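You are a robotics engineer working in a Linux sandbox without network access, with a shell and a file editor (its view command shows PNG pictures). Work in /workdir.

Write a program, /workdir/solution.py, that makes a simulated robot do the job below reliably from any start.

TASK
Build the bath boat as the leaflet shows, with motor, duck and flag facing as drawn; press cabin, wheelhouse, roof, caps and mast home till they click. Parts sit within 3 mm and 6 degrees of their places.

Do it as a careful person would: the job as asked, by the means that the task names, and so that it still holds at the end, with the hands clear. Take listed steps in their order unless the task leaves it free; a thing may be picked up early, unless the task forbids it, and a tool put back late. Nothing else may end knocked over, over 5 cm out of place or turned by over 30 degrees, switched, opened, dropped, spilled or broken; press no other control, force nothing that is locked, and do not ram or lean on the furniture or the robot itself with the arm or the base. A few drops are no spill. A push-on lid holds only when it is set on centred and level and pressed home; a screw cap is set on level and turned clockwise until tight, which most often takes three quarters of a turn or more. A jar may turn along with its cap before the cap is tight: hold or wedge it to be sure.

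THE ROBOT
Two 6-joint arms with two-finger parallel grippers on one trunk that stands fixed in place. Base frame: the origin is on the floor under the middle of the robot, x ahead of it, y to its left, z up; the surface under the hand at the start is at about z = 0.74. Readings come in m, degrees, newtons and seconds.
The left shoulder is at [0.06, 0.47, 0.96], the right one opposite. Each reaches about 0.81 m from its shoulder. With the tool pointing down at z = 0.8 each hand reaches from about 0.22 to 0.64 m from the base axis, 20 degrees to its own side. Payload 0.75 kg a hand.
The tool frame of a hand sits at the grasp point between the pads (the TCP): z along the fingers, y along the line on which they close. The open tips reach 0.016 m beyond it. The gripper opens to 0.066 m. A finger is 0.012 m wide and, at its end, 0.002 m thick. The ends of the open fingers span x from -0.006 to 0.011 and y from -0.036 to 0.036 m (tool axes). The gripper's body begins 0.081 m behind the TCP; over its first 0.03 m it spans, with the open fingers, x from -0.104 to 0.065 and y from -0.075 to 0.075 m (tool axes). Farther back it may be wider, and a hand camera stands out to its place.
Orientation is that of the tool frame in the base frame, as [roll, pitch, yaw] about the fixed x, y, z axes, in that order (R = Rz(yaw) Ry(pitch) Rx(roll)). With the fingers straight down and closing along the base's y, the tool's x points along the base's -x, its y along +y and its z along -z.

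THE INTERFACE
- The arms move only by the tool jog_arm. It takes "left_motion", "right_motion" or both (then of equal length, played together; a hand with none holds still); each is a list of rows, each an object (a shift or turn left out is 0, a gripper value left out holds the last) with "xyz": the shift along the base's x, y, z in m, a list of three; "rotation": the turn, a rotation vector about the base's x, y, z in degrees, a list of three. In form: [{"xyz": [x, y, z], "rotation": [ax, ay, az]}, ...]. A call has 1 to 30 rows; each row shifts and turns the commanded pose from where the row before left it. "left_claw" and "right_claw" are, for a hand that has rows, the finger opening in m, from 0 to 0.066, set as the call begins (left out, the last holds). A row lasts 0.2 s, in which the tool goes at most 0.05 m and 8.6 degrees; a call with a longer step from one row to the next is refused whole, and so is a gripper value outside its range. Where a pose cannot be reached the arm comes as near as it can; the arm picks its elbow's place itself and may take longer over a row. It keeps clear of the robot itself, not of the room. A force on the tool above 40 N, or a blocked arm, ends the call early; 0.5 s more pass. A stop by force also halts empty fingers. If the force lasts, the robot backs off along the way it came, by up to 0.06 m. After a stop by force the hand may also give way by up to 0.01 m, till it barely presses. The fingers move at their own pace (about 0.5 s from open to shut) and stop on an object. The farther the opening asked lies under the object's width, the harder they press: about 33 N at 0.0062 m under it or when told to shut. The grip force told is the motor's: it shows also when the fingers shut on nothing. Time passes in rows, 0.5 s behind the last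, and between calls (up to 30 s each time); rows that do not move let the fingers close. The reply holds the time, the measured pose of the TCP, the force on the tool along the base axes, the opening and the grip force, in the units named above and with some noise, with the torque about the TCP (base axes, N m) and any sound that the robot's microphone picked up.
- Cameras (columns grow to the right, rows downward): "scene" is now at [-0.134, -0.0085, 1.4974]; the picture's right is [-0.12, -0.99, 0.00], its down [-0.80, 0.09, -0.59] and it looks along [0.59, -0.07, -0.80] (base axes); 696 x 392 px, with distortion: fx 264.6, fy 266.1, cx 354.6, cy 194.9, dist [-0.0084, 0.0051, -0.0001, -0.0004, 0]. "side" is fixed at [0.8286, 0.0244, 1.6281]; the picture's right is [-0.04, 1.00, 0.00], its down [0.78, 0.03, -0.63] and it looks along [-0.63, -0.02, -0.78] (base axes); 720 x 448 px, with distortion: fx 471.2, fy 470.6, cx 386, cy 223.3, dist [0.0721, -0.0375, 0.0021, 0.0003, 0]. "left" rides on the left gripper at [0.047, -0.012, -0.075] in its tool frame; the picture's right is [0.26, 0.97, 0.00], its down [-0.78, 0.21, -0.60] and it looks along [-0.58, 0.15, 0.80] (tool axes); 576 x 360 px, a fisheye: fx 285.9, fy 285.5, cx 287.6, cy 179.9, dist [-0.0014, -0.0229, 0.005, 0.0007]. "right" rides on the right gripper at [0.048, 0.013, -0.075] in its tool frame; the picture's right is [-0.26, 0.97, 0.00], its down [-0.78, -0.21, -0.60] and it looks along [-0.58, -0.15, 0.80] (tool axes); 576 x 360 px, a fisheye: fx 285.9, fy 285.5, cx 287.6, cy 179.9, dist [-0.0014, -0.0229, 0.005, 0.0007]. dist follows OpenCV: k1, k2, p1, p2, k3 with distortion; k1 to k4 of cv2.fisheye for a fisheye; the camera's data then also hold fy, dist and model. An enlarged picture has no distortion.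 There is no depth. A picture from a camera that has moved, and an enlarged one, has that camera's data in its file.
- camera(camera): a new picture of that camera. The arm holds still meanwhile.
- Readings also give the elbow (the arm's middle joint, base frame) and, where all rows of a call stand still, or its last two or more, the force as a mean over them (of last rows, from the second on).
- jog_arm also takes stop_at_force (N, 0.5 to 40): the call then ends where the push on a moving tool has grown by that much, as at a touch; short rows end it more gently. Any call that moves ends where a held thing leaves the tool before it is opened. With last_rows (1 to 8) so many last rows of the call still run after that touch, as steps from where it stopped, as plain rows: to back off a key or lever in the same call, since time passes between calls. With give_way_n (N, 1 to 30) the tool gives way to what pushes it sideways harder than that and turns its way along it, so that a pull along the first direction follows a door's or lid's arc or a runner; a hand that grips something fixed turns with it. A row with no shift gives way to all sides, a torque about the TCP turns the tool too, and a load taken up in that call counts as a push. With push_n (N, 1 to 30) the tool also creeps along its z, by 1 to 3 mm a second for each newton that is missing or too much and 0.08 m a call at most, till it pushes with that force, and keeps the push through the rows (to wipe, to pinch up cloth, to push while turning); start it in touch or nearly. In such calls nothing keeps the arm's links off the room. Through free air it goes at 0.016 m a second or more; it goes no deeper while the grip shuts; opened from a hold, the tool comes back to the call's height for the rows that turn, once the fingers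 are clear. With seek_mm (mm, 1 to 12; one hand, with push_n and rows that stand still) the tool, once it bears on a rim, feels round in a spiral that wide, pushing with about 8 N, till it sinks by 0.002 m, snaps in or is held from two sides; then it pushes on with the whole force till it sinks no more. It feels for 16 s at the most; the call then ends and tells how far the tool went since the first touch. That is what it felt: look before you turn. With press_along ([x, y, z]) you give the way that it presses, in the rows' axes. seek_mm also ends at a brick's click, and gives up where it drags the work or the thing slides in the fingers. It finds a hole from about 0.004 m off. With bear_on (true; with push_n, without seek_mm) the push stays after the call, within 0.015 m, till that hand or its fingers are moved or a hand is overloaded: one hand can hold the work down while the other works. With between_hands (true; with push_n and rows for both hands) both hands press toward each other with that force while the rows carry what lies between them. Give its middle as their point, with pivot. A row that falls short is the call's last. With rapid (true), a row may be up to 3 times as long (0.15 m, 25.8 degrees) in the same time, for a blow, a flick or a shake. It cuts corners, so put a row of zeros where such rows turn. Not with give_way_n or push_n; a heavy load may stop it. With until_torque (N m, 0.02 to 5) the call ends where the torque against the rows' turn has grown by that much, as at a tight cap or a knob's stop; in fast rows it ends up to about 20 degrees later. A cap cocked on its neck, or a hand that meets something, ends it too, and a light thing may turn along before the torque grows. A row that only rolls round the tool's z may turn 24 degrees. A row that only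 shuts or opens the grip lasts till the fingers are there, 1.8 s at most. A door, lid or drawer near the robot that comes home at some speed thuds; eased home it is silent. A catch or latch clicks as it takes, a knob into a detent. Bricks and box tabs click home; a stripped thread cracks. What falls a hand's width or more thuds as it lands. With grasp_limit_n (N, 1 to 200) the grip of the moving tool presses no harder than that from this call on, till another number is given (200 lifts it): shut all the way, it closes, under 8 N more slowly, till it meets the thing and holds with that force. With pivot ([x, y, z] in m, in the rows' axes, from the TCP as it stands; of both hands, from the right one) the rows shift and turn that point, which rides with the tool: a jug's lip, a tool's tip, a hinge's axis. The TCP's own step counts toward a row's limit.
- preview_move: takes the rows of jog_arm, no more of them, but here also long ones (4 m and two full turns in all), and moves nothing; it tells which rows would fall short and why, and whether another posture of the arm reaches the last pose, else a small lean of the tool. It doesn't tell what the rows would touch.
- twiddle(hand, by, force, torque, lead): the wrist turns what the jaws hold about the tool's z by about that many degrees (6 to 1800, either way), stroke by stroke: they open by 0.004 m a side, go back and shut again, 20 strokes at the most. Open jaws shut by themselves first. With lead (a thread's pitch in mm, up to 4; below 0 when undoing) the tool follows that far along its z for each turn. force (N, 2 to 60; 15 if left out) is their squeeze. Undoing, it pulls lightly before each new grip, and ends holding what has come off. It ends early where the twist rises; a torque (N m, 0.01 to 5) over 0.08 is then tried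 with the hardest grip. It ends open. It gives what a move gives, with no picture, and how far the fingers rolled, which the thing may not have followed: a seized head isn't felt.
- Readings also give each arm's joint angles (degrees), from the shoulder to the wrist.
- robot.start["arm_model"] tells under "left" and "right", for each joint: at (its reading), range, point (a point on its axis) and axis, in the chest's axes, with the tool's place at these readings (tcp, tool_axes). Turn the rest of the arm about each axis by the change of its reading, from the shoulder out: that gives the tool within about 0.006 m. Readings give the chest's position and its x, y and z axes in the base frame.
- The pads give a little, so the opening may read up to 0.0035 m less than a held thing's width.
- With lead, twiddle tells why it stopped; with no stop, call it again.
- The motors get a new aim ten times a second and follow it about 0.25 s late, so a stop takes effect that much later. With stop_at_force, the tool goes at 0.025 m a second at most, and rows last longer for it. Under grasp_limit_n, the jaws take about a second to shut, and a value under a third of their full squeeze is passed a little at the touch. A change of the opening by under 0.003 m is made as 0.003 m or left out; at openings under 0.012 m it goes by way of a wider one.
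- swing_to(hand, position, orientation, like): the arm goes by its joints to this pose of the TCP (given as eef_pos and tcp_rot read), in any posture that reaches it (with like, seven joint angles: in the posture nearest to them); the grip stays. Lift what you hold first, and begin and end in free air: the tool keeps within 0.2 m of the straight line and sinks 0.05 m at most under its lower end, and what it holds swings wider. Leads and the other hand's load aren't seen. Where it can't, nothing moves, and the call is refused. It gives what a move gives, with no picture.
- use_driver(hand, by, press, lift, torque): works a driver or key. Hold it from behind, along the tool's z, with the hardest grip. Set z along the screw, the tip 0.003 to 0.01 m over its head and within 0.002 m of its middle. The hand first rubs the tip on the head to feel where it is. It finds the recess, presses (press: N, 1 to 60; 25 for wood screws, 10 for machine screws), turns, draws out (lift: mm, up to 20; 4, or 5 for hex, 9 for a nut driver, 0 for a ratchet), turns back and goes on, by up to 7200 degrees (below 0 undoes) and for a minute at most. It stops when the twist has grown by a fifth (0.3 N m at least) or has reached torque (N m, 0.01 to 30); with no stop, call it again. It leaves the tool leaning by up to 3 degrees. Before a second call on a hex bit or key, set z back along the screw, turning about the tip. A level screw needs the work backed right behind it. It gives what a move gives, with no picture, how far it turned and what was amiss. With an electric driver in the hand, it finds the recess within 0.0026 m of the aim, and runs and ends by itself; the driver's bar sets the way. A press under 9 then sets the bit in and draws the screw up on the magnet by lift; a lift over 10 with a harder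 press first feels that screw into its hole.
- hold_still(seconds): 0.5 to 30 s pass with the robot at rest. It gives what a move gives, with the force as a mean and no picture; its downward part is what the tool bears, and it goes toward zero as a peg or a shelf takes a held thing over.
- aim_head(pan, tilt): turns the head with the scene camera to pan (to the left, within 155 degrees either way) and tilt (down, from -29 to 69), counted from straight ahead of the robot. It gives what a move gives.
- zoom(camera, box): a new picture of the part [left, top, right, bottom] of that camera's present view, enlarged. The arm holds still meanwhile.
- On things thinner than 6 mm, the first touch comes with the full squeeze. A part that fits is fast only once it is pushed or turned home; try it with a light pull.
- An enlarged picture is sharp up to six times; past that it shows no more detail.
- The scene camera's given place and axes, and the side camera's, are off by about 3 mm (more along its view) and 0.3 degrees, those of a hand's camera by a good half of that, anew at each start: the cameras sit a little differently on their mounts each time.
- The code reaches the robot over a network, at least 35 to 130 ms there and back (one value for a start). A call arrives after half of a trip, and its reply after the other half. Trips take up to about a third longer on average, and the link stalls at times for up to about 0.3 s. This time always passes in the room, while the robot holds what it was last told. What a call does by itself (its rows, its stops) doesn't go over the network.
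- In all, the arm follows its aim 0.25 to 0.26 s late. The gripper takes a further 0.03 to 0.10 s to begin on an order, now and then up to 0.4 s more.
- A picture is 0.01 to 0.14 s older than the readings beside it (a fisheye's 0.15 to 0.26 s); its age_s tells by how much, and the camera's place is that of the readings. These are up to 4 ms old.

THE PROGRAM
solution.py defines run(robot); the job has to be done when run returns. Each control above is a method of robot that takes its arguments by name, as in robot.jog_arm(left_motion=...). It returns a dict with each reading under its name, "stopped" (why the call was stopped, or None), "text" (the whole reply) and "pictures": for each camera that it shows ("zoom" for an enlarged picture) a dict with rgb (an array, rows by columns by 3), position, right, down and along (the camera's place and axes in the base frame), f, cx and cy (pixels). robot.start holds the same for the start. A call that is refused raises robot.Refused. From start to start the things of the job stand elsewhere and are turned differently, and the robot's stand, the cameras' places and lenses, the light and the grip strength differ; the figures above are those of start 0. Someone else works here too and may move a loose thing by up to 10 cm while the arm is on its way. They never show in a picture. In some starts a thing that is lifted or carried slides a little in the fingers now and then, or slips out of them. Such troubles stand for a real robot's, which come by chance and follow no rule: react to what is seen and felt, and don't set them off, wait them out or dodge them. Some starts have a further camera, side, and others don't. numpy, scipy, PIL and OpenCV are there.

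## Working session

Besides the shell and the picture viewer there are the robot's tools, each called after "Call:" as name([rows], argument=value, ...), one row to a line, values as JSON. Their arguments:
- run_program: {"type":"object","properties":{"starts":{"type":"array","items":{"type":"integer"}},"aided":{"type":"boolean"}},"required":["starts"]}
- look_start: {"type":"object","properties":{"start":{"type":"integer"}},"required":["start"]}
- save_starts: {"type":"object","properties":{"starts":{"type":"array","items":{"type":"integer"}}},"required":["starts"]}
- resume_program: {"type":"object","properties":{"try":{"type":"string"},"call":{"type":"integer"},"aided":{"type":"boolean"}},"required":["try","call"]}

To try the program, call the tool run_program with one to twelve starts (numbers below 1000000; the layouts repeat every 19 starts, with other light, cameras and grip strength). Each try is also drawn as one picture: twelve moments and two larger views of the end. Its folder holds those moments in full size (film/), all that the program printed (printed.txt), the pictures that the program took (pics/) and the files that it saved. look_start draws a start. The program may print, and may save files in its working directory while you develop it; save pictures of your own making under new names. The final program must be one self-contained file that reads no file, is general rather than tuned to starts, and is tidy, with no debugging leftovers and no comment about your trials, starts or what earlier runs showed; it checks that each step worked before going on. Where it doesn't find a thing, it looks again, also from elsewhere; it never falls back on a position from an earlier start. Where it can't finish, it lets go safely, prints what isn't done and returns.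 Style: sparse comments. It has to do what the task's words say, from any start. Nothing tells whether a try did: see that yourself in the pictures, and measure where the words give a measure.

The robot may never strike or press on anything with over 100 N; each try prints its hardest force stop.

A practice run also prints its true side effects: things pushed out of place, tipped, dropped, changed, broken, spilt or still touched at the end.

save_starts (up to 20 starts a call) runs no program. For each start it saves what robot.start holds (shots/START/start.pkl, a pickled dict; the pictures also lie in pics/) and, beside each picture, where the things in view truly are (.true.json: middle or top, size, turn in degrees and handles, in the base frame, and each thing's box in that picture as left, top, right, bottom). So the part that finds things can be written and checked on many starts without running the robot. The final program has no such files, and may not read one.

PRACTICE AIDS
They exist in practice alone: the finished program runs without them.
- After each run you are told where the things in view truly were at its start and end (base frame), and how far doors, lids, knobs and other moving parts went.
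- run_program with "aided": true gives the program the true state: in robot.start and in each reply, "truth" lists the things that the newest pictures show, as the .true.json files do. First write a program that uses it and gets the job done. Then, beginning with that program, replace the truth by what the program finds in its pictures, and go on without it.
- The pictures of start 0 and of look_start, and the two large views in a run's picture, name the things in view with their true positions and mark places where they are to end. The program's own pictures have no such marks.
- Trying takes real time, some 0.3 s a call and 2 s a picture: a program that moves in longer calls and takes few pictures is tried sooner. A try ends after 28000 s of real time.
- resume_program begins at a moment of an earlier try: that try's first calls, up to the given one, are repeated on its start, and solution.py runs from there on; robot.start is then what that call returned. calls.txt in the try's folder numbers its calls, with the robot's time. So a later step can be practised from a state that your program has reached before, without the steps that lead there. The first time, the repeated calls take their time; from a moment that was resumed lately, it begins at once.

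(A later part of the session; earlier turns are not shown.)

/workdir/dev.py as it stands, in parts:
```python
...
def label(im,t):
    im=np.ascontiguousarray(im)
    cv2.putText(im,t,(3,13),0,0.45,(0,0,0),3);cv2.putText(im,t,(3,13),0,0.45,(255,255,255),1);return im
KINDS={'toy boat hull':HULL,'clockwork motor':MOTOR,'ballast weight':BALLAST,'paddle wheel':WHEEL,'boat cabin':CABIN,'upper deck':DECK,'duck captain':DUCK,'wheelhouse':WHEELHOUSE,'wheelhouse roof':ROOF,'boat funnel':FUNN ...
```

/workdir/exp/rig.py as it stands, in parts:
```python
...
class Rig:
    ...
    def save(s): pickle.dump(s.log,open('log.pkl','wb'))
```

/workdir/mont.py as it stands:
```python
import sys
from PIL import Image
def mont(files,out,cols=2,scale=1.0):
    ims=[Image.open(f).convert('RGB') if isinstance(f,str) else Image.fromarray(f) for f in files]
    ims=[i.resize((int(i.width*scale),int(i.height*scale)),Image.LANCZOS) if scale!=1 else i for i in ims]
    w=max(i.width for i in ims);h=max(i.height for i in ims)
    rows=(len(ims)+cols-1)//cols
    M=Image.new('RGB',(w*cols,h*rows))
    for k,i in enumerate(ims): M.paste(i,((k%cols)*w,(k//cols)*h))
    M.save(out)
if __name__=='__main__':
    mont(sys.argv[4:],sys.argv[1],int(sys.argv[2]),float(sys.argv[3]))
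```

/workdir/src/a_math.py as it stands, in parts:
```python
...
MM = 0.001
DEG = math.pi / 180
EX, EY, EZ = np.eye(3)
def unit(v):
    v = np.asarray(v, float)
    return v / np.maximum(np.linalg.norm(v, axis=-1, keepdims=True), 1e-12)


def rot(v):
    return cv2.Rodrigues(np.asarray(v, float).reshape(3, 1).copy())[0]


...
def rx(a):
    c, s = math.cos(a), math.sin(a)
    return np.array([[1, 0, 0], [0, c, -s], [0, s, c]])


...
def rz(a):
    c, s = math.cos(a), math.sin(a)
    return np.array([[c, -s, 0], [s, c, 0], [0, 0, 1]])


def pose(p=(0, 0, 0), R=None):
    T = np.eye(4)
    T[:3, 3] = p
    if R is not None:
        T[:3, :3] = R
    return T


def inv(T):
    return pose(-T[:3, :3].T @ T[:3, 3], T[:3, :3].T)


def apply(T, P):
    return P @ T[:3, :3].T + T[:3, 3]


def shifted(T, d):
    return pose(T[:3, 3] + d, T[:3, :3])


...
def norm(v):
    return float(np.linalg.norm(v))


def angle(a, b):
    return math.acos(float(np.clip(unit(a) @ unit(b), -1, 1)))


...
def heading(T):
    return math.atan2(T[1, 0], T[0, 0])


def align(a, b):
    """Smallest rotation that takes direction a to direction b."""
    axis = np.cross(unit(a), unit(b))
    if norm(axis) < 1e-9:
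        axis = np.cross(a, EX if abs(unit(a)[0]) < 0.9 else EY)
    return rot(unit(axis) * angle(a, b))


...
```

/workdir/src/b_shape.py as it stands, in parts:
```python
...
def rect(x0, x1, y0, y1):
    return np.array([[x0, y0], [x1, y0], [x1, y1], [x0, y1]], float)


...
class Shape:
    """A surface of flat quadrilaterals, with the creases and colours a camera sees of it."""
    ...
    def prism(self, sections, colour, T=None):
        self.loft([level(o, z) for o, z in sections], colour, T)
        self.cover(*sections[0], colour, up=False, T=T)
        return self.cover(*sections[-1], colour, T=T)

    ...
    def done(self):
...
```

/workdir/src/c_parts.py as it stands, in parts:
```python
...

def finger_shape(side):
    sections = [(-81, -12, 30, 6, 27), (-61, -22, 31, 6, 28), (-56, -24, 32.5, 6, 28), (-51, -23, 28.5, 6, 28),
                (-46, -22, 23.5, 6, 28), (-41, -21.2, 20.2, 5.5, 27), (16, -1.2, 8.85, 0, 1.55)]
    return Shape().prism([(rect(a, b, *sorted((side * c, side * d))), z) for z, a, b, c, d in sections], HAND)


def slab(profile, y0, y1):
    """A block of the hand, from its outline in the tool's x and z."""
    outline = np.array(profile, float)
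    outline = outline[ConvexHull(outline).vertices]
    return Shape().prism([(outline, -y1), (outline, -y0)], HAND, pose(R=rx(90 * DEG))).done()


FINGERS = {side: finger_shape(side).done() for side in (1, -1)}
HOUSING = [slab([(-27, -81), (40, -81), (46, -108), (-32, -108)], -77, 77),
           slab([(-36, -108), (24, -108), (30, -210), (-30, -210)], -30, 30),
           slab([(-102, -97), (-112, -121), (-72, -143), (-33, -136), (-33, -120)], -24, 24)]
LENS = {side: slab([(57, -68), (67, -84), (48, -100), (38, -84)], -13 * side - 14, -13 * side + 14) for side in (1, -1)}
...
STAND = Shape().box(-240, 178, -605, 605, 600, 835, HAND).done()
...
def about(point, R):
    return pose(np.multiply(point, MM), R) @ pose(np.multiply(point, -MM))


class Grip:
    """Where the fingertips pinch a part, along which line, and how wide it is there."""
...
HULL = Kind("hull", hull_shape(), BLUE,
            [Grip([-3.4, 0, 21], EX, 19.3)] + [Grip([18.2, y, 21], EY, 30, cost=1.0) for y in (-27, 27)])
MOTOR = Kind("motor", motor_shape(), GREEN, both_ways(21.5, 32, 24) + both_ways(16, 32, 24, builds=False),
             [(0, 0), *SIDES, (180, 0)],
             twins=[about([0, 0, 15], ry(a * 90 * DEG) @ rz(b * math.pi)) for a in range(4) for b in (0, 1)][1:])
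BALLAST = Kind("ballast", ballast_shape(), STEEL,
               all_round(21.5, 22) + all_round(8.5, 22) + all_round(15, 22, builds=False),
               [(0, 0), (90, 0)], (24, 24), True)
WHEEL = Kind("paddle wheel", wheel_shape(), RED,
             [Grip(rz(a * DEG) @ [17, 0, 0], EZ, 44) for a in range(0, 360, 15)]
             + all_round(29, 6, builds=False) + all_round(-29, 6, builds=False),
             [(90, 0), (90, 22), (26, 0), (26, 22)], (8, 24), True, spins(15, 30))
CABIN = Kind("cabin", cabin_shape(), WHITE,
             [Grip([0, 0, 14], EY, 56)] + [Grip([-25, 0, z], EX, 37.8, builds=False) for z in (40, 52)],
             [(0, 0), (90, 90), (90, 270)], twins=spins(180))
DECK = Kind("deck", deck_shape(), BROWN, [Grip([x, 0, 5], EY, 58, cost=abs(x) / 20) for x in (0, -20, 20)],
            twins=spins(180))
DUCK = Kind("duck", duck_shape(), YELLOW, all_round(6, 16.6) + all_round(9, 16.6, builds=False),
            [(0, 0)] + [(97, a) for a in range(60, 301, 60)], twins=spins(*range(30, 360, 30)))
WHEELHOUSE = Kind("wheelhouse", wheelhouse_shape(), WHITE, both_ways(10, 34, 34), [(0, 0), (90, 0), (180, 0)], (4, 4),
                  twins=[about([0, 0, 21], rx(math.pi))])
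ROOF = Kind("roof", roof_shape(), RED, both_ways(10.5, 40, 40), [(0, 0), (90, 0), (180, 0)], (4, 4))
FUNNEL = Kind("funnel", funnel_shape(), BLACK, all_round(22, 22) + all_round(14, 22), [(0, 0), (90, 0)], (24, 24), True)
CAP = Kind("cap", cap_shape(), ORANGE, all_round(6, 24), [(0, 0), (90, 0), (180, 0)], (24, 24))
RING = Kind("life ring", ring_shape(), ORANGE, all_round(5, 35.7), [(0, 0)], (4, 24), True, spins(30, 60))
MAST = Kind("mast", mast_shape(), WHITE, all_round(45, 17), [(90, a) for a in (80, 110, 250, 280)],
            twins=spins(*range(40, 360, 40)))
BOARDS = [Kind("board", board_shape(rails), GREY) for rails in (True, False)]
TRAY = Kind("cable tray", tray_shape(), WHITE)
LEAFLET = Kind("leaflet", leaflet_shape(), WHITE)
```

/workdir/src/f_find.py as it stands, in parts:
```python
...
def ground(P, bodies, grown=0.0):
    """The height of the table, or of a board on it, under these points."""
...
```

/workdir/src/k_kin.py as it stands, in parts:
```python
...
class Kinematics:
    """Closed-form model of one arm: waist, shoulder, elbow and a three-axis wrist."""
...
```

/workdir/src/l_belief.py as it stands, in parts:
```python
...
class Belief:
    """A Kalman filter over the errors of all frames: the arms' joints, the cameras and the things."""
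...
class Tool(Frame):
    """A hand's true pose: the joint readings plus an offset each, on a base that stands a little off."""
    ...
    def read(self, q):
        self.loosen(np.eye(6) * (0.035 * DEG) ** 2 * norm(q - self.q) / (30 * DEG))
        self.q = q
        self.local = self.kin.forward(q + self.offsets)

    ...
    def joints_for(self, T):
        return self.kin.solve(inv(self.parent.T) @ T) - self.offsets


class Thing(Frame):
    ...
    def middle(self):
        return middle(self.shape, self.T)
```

```bash
cd /workdir; export OMP_NUM_THREADS=1 OPENBLAS_NUM_THREADS=1
python - <<'E'
p='src/c_parts.py';s=open(p).read()
old=s[s.index("def finger_shape"):s.index("def slab")]
s=s.replace(old,'''# A finger's sections: z, then from and to along the tool's x, and outward from its pad.
FINGER = np.array([(-81, -12, 30, 6, 27), (-61, -22, 31, 6, 28), (-56, -24, 32.5, 6, 28), (-51, -23, 28.5, 6, 28),
                   (-46, -22, 23.5, 6, 28), (-41, -21.2, 20.2, 5.5, 27), (-25, -15.6, 17.0, 3.96, 19.86),
                   (16, -1.2, 8.85, 0, 1.55)])


def finger_shape(side):
    s = Shape().prism([(rect(a, b, *sorted((side * c, side * d))), z) for z, a, b, c, d in FINGER], HAND).done()
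    s.edges = s.edges[s.points[s.edges[:, :2], 2].min(1) > -0.026]
    s.creased = np.zeros(len(s.edges), bool)
    return s


''')
s=s.replace("finger_shape(side).done() for side","finger_shape(side) for side")
s=s.replace("[Grip([-3.4, 0, 21], EX, 19.3)] + [Grip([18.2, y, 21], EY, 30, cost=1.0) for y in (-27, 27)]","[Grip([-2.4, 0, 24], EX, 21.4)] + [Grip([18.2, y, 24], EY, 32, cost=0.5) for y in (-26, 26)]")
s=s.replace("[17, 0, 0], EZ, 44)","[19.5, 0, 0], EZ, 44)")
s+='''

class Seat:
    """Where a part belongs on its mate, from how far above that it engages, and whether it clicks."""

    def __init__(self, kind, mate, place, entry, clicks=False, R=None):
        self.kind, self.mate, self.local = kind, mate, pose(np.multiply(place, MM), R)
        self.entry, self.clicks = entry * MM, clicks


STEPS = [Seat(MOTOR, HULL, (-30.1, 0, 14), 16), Seat(BALLAST, HULL, (18.2, 0, 14), 16),
         Seat(WHEEL, HULL, (-112.5, 0, 34.1), 14, R=rx(90 * DEG)), Seat(CABIN, HULL, (-8, 0, 30), 8, True),
         Seat(DECK, CABIN, (0, 0, 26), 53), Seat(DUCK, DECK, (30.7, 0, 13.5), 8.5),
         Seat(WHEELHOUSE, DECK, (30.7, 0, 8), 6, True), Seat(ROOF, WHEELHOUSE, (0, 0, 35.6), 6.4, True),
         Seat(FUNNEL, CABIN, (-40, 0, 34), 45), Seat(FUNNEL, CABIN, (-10, 0, 34), 45),
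         Seat(CAP, CABIN, (-40, 0, 70), 9.2, True), Seat(CAP, CABIN, (-10, 0, 70), 9.2, True),
         Seat(RING, HULL, (90.6, 0, 30), 16), Seat(MAST, HULL, (90.6, 0, 30), 16, True)]
'''
open(p,'w').write(s)
E
cat > src/m_plan.py <<'E'


# ---------------------------------------------------------------- planning

PINCH = 3.8 * MM
EXTRA_MOVE = 2.5


@functools.lru_cache(None)
def surface(shape, spacing):
    """Points all over a shape, about so many mm apart."""
    points = []
    for a, b, c, d in shape.points[shape.quads]:
        u, v = (np.linspace(0, 1, int(max(norm(p), norm(q)) / (spacing * MM)) + 2)[:, None]
                for p, q in ((b - a, c - d), (d - a, c - b)))
        points.append(((a + u * (b - a)) + v[:, None] * ((d + u * (c - d)) - (a + u * (b - a)))).reshape(-1, 3))
    points = np.vstack(points)
    return points[np.unique(np.round(points / (0.8 * spacing * MM)), axis=0, return_index=True)[1]]


def finger_points(spacing, z0, z1):
    P = surface(FINGERS[1], spacing)
    P = P[(P[:, 2] > z0 * MM) & (P[:, 2] < z1 * MM)]
    return np.vstack([P, P * [1, -1, 1]]), np.repeat([EY, -EY], len(P), 0)


def placed(T, P, shifts=0):
    """Points of the tool's frame for many tool poses."""
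    return (P + shifts) @ T[:, :3, :3].transpose(0, 2, 1) + T[:, None, :3, 3]


TIPS, SHANKS = finger_points(3, -6, 17), finger_points(7, -82, -6)


def housing_points(side):
    return np.vstack([surface(shape, 16) for shape in (*HOUSING, LENS[side])])


class Relief:
    """The height of everything that stands on the table, on a millimetre grid."""
    CORNER = np.array([0.0, -0.8])

    def __init__(self, bodies):
        self.bodies, self.maps = bodies, {0: np.full((1600, 850), TABLE, np.float32)}
        quads = np.vstack([apply(T, s.points)[s.quads[s.normals @ T[2, :3] > -0.05]] for s, T in bodies])
        corners = np.round((quads[..., :2] - self.CORNER) / MM * 16).astype(np.int32)
        tops = quads[..., 2].max(1)
        for i in np.argsort(tops):
            cv2.fillConvexPoly(self.maps[0], corners[i], tops[i], shift=4)

    def grown(self, mm):
        if mm not in self.maps:
            side = 2 * int(0.7 * mm) + 1
            disc = cv2.getStructuringElement(cv2.MORPH_CROSS, (2 * mm + 2 - side,) * 2)
            self.maps[mm] = cv2.dilate(cv2.dilate(self.maps[0], np.ones((side, side))), disc)
        return self.maps[mm]

    def cells(self, P):
        x, y = ((P[..., k] - self.CORNER[k]) / MM + 0.5 for k in (0, 1))
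        return y.astype(int).clip(0, 1599) * 850 + x.astype(int).clip(0, 849)

    def clearance(self, P, *margins):
        """How high each set of points stays over the relief when that is grown sideways by each margin."""
        cells = self.cells(P)
        return [(P[..., 2] - self.grown(mm).take(cells)).min(-1) for mm in margins]

    def flat_round(self):
        """For each cell, how far level ground reaches on all sides."""
        height = self.maps[0]
        flat = (self.grown(1) - height < 0.002) & (height < BOARD_TOP + 0.002)
        return cv2.distanceTransform(flat.astype(np.uint8), cv2.DIST_L2, 3) * MM


class Grasps:
    """All the ways to pinch a kind of part in which the hand stays clear of it: tool poses in the part's frame."""

    def __init__(self, kind):
        rows = []
        for grip, flip, a, depth in itertools.product(kind.grips, (1, -1), range(0, 360, 10), (12.5, 9.5)):
            y = flip * grip.axis
            z = rot(grip.axis * a * DEG) @ (-EZ if abs(y[2]) < 0.5 else -unit(grip.point))
            R = np.c_[np.cross(y, z), y, z]
            rows.append((pose(grip.point - R @ [PINCH, 0, depth * MM], R), grip.width, grip.builds,
                         grip.cost + 0.25 * (depth > 11), depth * MM))
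        T, width, builds, cost, depth = (np.array(column) for column in zip(*rows))
        play = np.minimum(0.005, (0.066 - width) / 2)
        ok = np.array([self.clear(kind, *row) for row in zip(T, width, play)])
        self.T, self.width, self.builds, self.cost, self.depth, self.play = (
            column[ok] for column in (T, width, builds, cost, depth, play))

    @staticmethod
    def clear(kind, T, width, play):
        x, y, z = apply(inv(T), surface(kind.shape, 2.5)).T / MM
        near = (z < 17) & (np.abs(y) > width / MM / 2 + 0.4)
        x0, x1, inner, outer = (np.interp(z[near], FINGER[:, 0], FINGER[:, k]) for k in range(1, 5))
        out = np.abs(y[near]) - width / MM / 2
        touches = (x[near] > x0 - 1) & (x[near] < x1 + 1) & (out > inner + 0.4 + 1.6 * (kind is HULL))
        return z.min() > -60 and not np.any(touches & (out < outer + play / MM + 1))


grasps_of = functools.lru_cache(None)(Grasps)


def beyond(value, start, scale):
    return np.maximum((value - start) / scale, 0) ** 2


def posture_cost(tool, T):
    q, kin = tool.joints_for(T), tool.kin
    bend = q[:, 2] - kin.crook + min(0, tool.offsets[2])
    pitch = q[:, 4] + min(0, tool.offsets[4])
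    ok = np.all((q > kin.low + 7 * DEG) & (q < kin.high - 7 * DEG), 1) & (np.abs(q[:, 0]) < 120 * DEG)
    ok &= (bend > 22 * DEG) & (pitch > 15 * DEG) & (np.abs(q[:, 3]) < 130 * DEG)
    cost = (0.8 * beyond(bend, 45 * DEG, -23 * DEG) + 0.6 * beyond(pitch, 35 * DEG, -20 * DEG)
            + 0.3 * beyond(np.abs(q[:, 3]), 0, 90 * DEG) + 0.2 * beyond(np.abs(q[:, 5]), 90 * DEG, 90 * DEG))
    return np.where(ok, cost, np.inf)


def room_cost(relief, side, T, width, play):
    """Infinite where the hand would touch something, else the more the tighter it is."""
    wide = (width / 2 + play)[:, None, None]
    tips = np.concatenate([placed(T, TIPS[0], TIPS[1] * w) for w in (wide, width[:, None, None] / 2)], 1)
    tips = relief.clearance(tips, 2, 4, 9)
    shanks = relief.clearance(placed(T, SHANKS[0], SHANKS[1] * wide), 4, 7, 13)
    housing = relief.clearance(placed(T, housing_points(side)), 10, 15, 24)
    tight = [(a < least) | (b < 2 * least) | (c < over) for a, b, c, least, over in
             zip(tips, shanks, housing, (0.0008, 0.001, 0.002), (0.005, 0.009, 0.016))]
    return np.where(tight[0], np.inf, 1.5 * tight[1] + 0.3 * tight[2])


def grasp_costs(arm, grasps, poses, relief, lift=0.03, seated=False, wanted=True):
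    """What it costs an arm to hold a part at each of these poses with each grasp."""
    poses = np.array(poses)
    lean = np.arccos(-(poses[:, 2, :3] @ grasps.T[:, :3, 2].T).clip(-1, 1))
    slope = np.arcsin(np.abs(poses[:, 2, :3] @ grasps.T[:, :3, 1].T).clip(0, 1))
    i, j = np.nonzero((lean < 62 * DEG) & (slope < 28 * DEG) & wanted & (grasps.builds | (not seated)))
    T = poses[i] @ grasps.T[j]
    cost = np.maximum(posture_cost(arm.tool, T), posture_cost(arm.tool, pose(lift * EZ) @ T))
    cost += (3 if seated else 1) * beyond(lean[i, j], 0, 45 * DEG) + beyond(slope[i, j], 0, 20 * DEG) + grasps.cost[j]
    open_ones = np.flatnonzero(np.isfinite(cost))
    for k in np.array_split(open_ones, len(open_ones) // 300 + 1):
        cost[k] += room_cost(relief, arm.side, T[k], grasps.width[j[k]], grasps.play[j[k]])
    table = np.full(lean.shape, np.inf)
    table[i, j] = cost
    return table


class Move:
    def __init__(self, arm, grasps, index, goal, final, cost):
        self.arm, self.goal, self.final, self.cost = arm, goal, final, cost
        self.grasp, self.width = grasps.T[index], grasps.width[index]
        self.opening = self.width + 2 * grasps.play[index]
        self.pinch = np.array([PINCH, 0, grasps.depth[index]])


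def plan(arms, kind, start, goals, relief, stops=(), entry=0.0, seated=False, goal_costs=0.0):
    """The first move on the cheapest way from the start to one of the goals, maybe by way of stops, or None."""
    grasps = grasps_of(kind)
    n = len(grasps.T)

    def costs(poses, wanted=True, **more):
        wanted = np.broadcast_to(wanted, n * len(arms)).reshape(-1, n)
        return np.hstack([grasp_costs(arm, grasps, poses, relief, wanted=w, **more) for arm, w in zip(arms, wanted)])

    first = costs([start])[0]
    if np.isinf(first).all():
        return None
    last = costs(goals, True if len(stops) else np.isfinite(first), lift=entry + 0.02, seated=seated)
    tables, places = [last + np.reshape(goal_costs, (-1, 1))], [goals]
    if len(stops):
        between = costs(stops)
        for _ in range(2):
            tables.append(between + (between + tables[-1].min(0)).min(1)[:, None] + EXTRA_MOVE)
            places.append(stops)
    totals = [table + first for table in tables]
    k = int(np.argmin([total.min() for total in totals]))
    i, j = np.unravel_index(totals[k].argmin(), totals[k].shape)
    return Move(arms[j // n], grasps, j % n, places[k][i], k == 0, totals[k][i, j]) if totals[k][i, j] < np.inf else None


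def resting(shape, down, yaw, spot):
    R = rz(yaw) @ align(down, -EZ)
    return pose([*(spot - R @ shape.middle)[:2], spot[2] - (shape.convex @ R[2]).min()], R)


def free_spots(arms, relief, inside, radius, count=4):
    """Level, open places on the table for setting a part down, some for each arm."""
    P = np.dstack(np.meshgrid(np.arange(0.24, 0.6, 0.01), np.arange(-0.6, 0.6, 0.01), [0.0])).reshape(-1, 3)
    P = P[inside(P)]
    cells = relief.cells(P)
    P[:, 2] = relief.maps[0].take(cells)
    low = relief.maps[0] < BOARD_TOP + 0.003
    room = cv2.distanceTransform(low.astype(np.uint8), cv2.DIST_L2, 3).take(cells) * MM
    level_enough = relief.flat_round().take(cells) > radius + 0.008
    spots = []
    for arm in arms:
        reach = np.linalg.norm((P - arm.kin.shoulder)[:, :2], axis=1)
        cost = beyond(room - radius, 0.07, -0.035) + beyond(reach, 0.42, 0.08) + beyond(reach, 0.34, -0.08)
        cost[~level_enough | (reach > 0.62)] = np.inf
        for _ in range(count):
            if np.isfinite(cost).any():
                spots.append(P[cost.argmin()])
                cost[np.linalg.norm(P - spots[-1], axis=1) < 0.06] = np.inf
    return spots


def on_hull(seat):
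    mate = next((s for s in STEPS if s.kind is seat.mate), None)
    return on_hull(mate) @ seat.local if mate else seat.local


def berths(arms, hull, parts, relief, inside):
    """Poses of the hull on the bare table, with what it costs to build there, best first."""
    grid = itertools.product(np.arange(0.27, 0.46, 0.015), np.arange(-0.12, 0.121, 0.015), range(0, 360, 15))
    poses = np.array([hull] + [pose([x, y, TABLE], rz(a * DEG)) for x, y, a in grid])
    outline = surface(HULL.shape, 8)
    outline = placed(poses, outline[outline[:, 2] < 0.014] * [1, 1, 0] + 0.004 * EZ)
    near, fair, wide = (c > 0 for c in relief.clearance(outline, 8, 20, 35))
    cost = np.where(near & inside(outline).all(1), 1.5 * ~fair + 0.7 * ~wide, np.inf)
    cost[0] = min(cost[0], 2.2)
    for seat in STEPS:
        part = next(T for kind, T in parts if kind is seat.kind)
        shoulder = min((arm.kin.shoulder for arm in arms), key=lambda p: norm(p - part[:3, 3]))
        wrist = (poses @ on_hull(seat))[:, :3, 3] + (seat.entry + 0.03 + arms[0].kin.hand) * EZ
        cost += beyond(np.linalg.norm(wrist - shoulder, axis=1), 0.545, 0.04) + beyond(wrist[:, 0], 0.29, -0.05)
    cost[1:] += EXTRA_MOVE
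    best = np.argsort(cost)[:60]
    best = best[np.isfinite(cost[best])]
    return poses[best], cost[best], best == 0
E
cat > plan1.py <<'E'
from dev import *
class FA:
    def __init__(s,h,st,B):
        s.name=h;s.side=1 if h=='left' else -1;s.kin=Kinematics(st['arm_model'][h],st['chest position']);s.tool=Tool(B,s.kin)
NK={k.name:k for k in KINDS.values()};NK.update({'leaflet':LEAFLET,'cable tray':TRAY})
def snap(kind,T,bodies):
    down=-T[2,:3];best=min([d for d in np.vstack([np.eye(3),-np.eye(3)])]+([unit(down*[1,1,0])] if kind.round or kind is WHEEL else []),key=lambda d:angle(d,down))
    if angle(best,down)<10*DEG and kind not in(MAST,): T=T@about(kind.shape.middle/MM,align(best,down))
    P=apply(T,kind.shape.convex);return shifted(T,EZ*(ground(P,bodies,-.003)-P[:,2]).max())
def load(s):
    res=pickle.load(open(f'/tmp/d{s}.pkl','rb'))
    things=[[BOARDS[k-1] if k in(1,2) else NK[r[0]],r[1]] for k,r in enumerate(res)]
    for t in things:
        t[1]=snap(t[0],t[1],[(k.shape,T) for k,T in things[1:3]+things[4:6]] if t[0].grips else [])
    return things
if __name__=='__main__':
  st=pickle.load(open('shots/0/start.pkl','rb'));B=Belief();arms=[FA(h,st,B) for h in('left','right')]
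  t0=time.time()
  for k in NK.values():
    if k.grips: grasps_of(k)
  print([(k.name,len(grasps_of(k).T)) for k in NK.values() if k.grips],round(time.time()-t0,1))
  for s in map(int,sys.argv[1:]):
    things=load(s);t0=time.time()
    corners=np.vstack([apply(T,k.shape.convex)[:,:2] for k,T in things[1:3]]);D=Delaunay(corners)
    inside=lambda P:D.find_simplex(P[...,:2])>=0
    rel=lambda t:Relief([(STAND,np.eye(4))]+[(k.shape,T) for k,T in (u for u in things if u is not t)])
    hull=things[0];R=rel(hull)
    P,c,stay=berths(arms,hull[1],things,R,inside)
    out=[]
    if stay[0]: out.append(f'stay {c[0]:.1f}')
    else:
        m=plan(arms,HULL,hull[1],P[~stay],R,goal_costs=c[~stay])
        if m is None: out.append('HULL FAILS')
        else: out.append(f'{m.arm.name[0]} {np.round(m.goal[:2,3],3)} {heading(m.goal)/DEG:.0f} c{m.cost:.1f}/{c[0]:.1f}');hull[1]=m.goal
    built=[]
    for seat in STEPS:
        goal=hull[1]@on_hull(seat);kind=seat.kind
        t=[u for u in things if u[0] is kind and not any(u is b for b in built)][0];R=rel(t);txt=kind.name[:6]
        for _ in range(4):
            goals=[goal@F for F in kind.fits]
            m=plan(arms,kind,t[1],goals,R,entry=seat.entry,seated=True)
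            if m is None or m.cost>EXTRA_MOVE+.5:
                if kind is MAST: stops=[goal@pose(R=rz(a*DEG)) for a in range(15,360,15)]
                else: stops=[resting(kind.shape,kind.rests[0],a*DEG,p) for p in free_spots(arms,R,inside,min(kind.shape.radius,.05)) for a in range(0,360,30)]
                m=plan(arms,kind,t[1],goals,R,stops,seat.entry,True)
            if m is None: txt+=' FAILS';break
            txt+=f' {m.arm.name[0]}{m.cost:.1f}({angle((t[1]@m.grasp)[:3,2],-EZ)/DEG:.0f},{angle((m.goal@m.grasp)[:3,2],-EZ)/DEG:.0f})';t[1]=m.goal
            if m.final: break
        t[1]=goal;built.append(t);out.append(txt)
    print(s,f'{time.time()-t0:.0f}s',' | '.join(out),flush=True)
E
python plan1.py 0 1 > /tmp/a.txt 2>&1 & python plan1.py 2 3 > /tmp/b.txt 2>&1; wait; cat /tmp/a.txt /tmp/b.txt
```

```text
[('hull', 20), ('motor', 576), ('ballast', 5184), ('paddle wheel', 2928), ('cabin', 284), ('deck', 388), ('duck', 2734), ('wheelhouse', 288), ('roof', 288), ('funnel', 3456), ('cap', 1728), ('life ring', 1728), ('mast', 1512)] 2.9
0 17s r [ 0.28 -0.01] -90 c3.6/3.5 | motor l0.5(0,0) | ballas l0.5(0,0) | paddle l7.2(22,60) r0.7(5,10) | cabin l5.9(30,60) l0.0(0,0) | deck FAILS | duck l0.8(0,0) | wheelh FAILS | roof r1.8(0,0) | funnel r0.3(0,0) | funnel r5.4(40,50) r0.3(0,0) | cap r1.6(16,10) | cap r0.8(0,0) | life r r1.6(0,0) | mast r5.4(30,60) r0.0(0,0)
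1 18s r [ 0.33 -0.01] -90 c7.3/6.8 | motor FAILS | ballas l4.5(29,40) l0.6(0,0) | paddle l0.3(0,0) | cabin l0.0(0,0) | deck l1.2(0,0) | duck l1.1(0,0) | wheelh l8.2(40,50) l1.1(0,0) | roof r1.8(0,0) | funnel r0.5(10,10) | funnel r0.3(0,0) | cap r1.1(0,0) | cap FAILS | life r r3.0(19,0) | mast r5.5(40,50)
[('hull', 20), ('motor', 576), ('ballast', 5184), ('paddle wheel', 2928), ('cabin', 284), ('deck', 388), ('duck', 2734), ('wheelhouse', 288), ('roof', 288), ('funnel', 3456), ('cap', 1728), ('life ring', 1728), ('mast', 1512)] 2.8
2 4s r [ 0.34 -0.01] -150 c9.7/9.6 | motor l1.2(21,0) | ballas l0.5(0,0) | paddle l0.5(0,0) | cabin FAILS | deck l1.3(0,0) | duck l0.8(0,0) | wheelh r6.1(40,50) r0.8(0,0) | roof r2.5(10,10) | funnel r0.5(10,10) | funnel r0.9(0,0) | cap r1.3(10,10) | cap r0.8(0,0) | life r r1.2(0,0) | mast r4.5(60,30)
3 5s l [ 0.28 -0.01] -90 c4.3/4.2 | motor l7.0(40,50) l0.5(0,0) | ballas l0.5(0,0) | paddle l0.3(0,0) | cabin FAILS | deck l1.3(0,0) | duck l0.8(0,0) | wheelh l5.0(50,30) | roof r1.8(0,0) | funnel FAILS | funnel r0.3(0,0) | cap r0.8(0,0) | cap r0.8(0,0) | life r r1.1(0,0) | mast FAILS
```

```bash
cd /workdir; export OMP_NUM_THREADS=1 OPENBLAS_NUM_THREADS=1
python - <<'E'
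s=open('plan1.py').read()
s=s.replace("if __name__=='__main__':","""WHY=[]
def why(arms,kind,T0,R,tag):
    G=grasps_of(kind);T=T0@G.T;ok=(T[:,2,2]<-np.cos(62*DEG))&(np.abs(T[:,2,1])<np.sin(28*DEG))
    T,w,pl=T[ok],G.width[ok],G.play[ok];txt=''
    wide=(w/2+pl)[:,None,None]
    a=R.clearance(np.concatenate([placed(T,TIPS[0],TIPS[1]*x) for x in(wide,w[:,None,None]/2)],1),2)[0]>.0008
    b=R.clearance(placed(T,SHANKS[0],SHANKS[1]*wide),4)[0]>.001
    c=R.clearance(placed(T,housing_points(1)),10)[0]>.002
    p=[np.isfinite(posture_cost(arm.tool,T)) for arm in arms]
    txt=f'n{len(T)} t{a.sum()} s{b.sum()} h{c.sum()} all{(a&b&c).sum()} ik{[int(x.sum()) for x in p]} {[int((x&a&b&c).sum()) for x in p]}'
    H=Relief(R.bodies+[(kind.shape,T0)]).maps[0];m=middle(kind.shape,T0);x,y=((m[:2]-R.CORNER)/MM).astype(int)
    im=cv2.applyColorMap(np.clip((H[max(0,y-200):y+200,max(0,x-200):x+200]-TABLE)*3000,0,255).astype(np.uint8),cv2.COLORMAP_TURBO)[...,::-1]
    im=cv2.resize(np.ascontiguousarray(im.transpose(1,0,2)[::-1,::-1]),(400,400))
    im=label(im,f'{tag} {np.round(m[:2],2)}');cv2.putText(im,txt,(3,390),0,0.42,(255,255,255),1);WHY.append(im);Image.fromarray(im).save(f'/tmp/why_{tag.replace(" ","_")}.png')
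if __name__=='__main__':""")
s=s.replace("if m is None: txt+=' FAILS';break","if m is None: txt+=' FAILS';why(arms,kind,t[1],R,f'{s} {kind.name}');break")
s=s.replace("if m is None: out.append('HULL FAILS')","if m is None: out.append('HULL FAILS');why(arms,HULL,hull[1],R,f'{s} hull')")
s=s.replace("  print([(k.name,len","  0 and print([(k.name,len")
s=s.replace("print(s,f'{time.time()-t0:.0f}s',' | '.join(out),flush=True)","print(s,f'{time.time()-t0:.0f}s',' | '.join(o for i,o in enumerate(out) if i==0 or 'FAIL' in o or o.count('(')>2 or float(o.split('(')[0].split()[-1][1:])>6.5),flush=True)")
open('plan1.py','w').write(s)
E
rm -f /tmp/why_*; python plan1.py 0 1 4 5 6 7 8 9 10 > /tmp/a.txt 2>&1 & python plan1.py 2 3 11 12 13 14 15 17 18 > /tmp/b.txt 2>&1; wait; cat /tmp/a.txt /tmp/b.txt; python -c "
from dev import *
F=sorted(glob.glob('/tmp/why_*'));print(len(F));mont([np.array(Image.open(f)) for f in F[:20]],'/tmp/a.png',5)"
```

```text
0 16s r [ 0.28 -0.01] -90 c3.6/3.5 | paddle l7.2(22,60) r0.7(5,10) | deck FAILS | wheelh FAILS
1 20s r [ 0.33 -0.01] -90 c7.3/6.8 | motor FAILS | wheelh l8.2(40,50) l1.1(0,0) | cap FAILS
4 12s r [ 0.28 -0.03] -90 c6.5/6.4 | wheelh FAILS | mast FAILS
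5 7s l [0.33 0.  ] -90 c7.6/7.4 | motor FAILS | duck FAILS | wheelh FAILS | mast FAILS
6 4s l [0.28 0.  ] -90 c4.8/4.7 | motor FAILS | funnel FAILS | mast FAILS
7 4s l [0.32 0.  ] -45 c5.5/5.4 | motor FAILS | deck FAILS | mast FAILS
8 8s l [0.36 0.  ] -30 c9.2/9.0 | mast r7.0(31,60) r0.2(10,10)
9 15s r [ 0.33 -0.03] -135 c9.9/9.7 | motor FAILS | duck l9.3(44,60) l1.1(0,0) | wheelh FAILS
10 27s l [0.33 0.  ] -90 c8.2/7.9 | cabin FAILS | wheelh l9.1(40,50) l0.9(0,0)
2 4s r [ 0.34 -0.01] -150 c9.7/9.6 | cabin FAILS
3 5s l [ 0.28 -0.01] -90 c4.3/4.2 | motor l7.0(40,50) l0.5(0,0) | cabin FAILS | funnel FAILS | mast FAILS
11 12s r [ 0.28 -0.04] -90 c8.5/8.4 | motor FAILS | funnel r8.5(46,60) r0.3(0,0)
12 3s l [0.3 0. ] -75 c5.2/4.2 | wheelh l7.6(54,40) l0.8(0,0) | funnel FAILS
13 5s r [ 0.33 -0.01] -30 c6.9/6.8 | deck FAILS | mast FAILS
14 17s r [ 0.33 -0.01] -15 c7.6/7.4 | deck FAILS | wheelh FAILS | life r FAILS
15 16s l [0.32 0.01] -30 c8.2/8.1 | motor FAILS | deck FAILS | funnel FAILS | cap FAILS | mast FAILS
17 25s l [0.34 0.  ] -90 c10.4/10.2 | ballas FAILS | wheelh l7.5(50,40) | funnel FAILS
18 7s r [ 0.28 -0.01] -90 c3.6/3.5 | deck FAILS | wheelh FAILS
39
```

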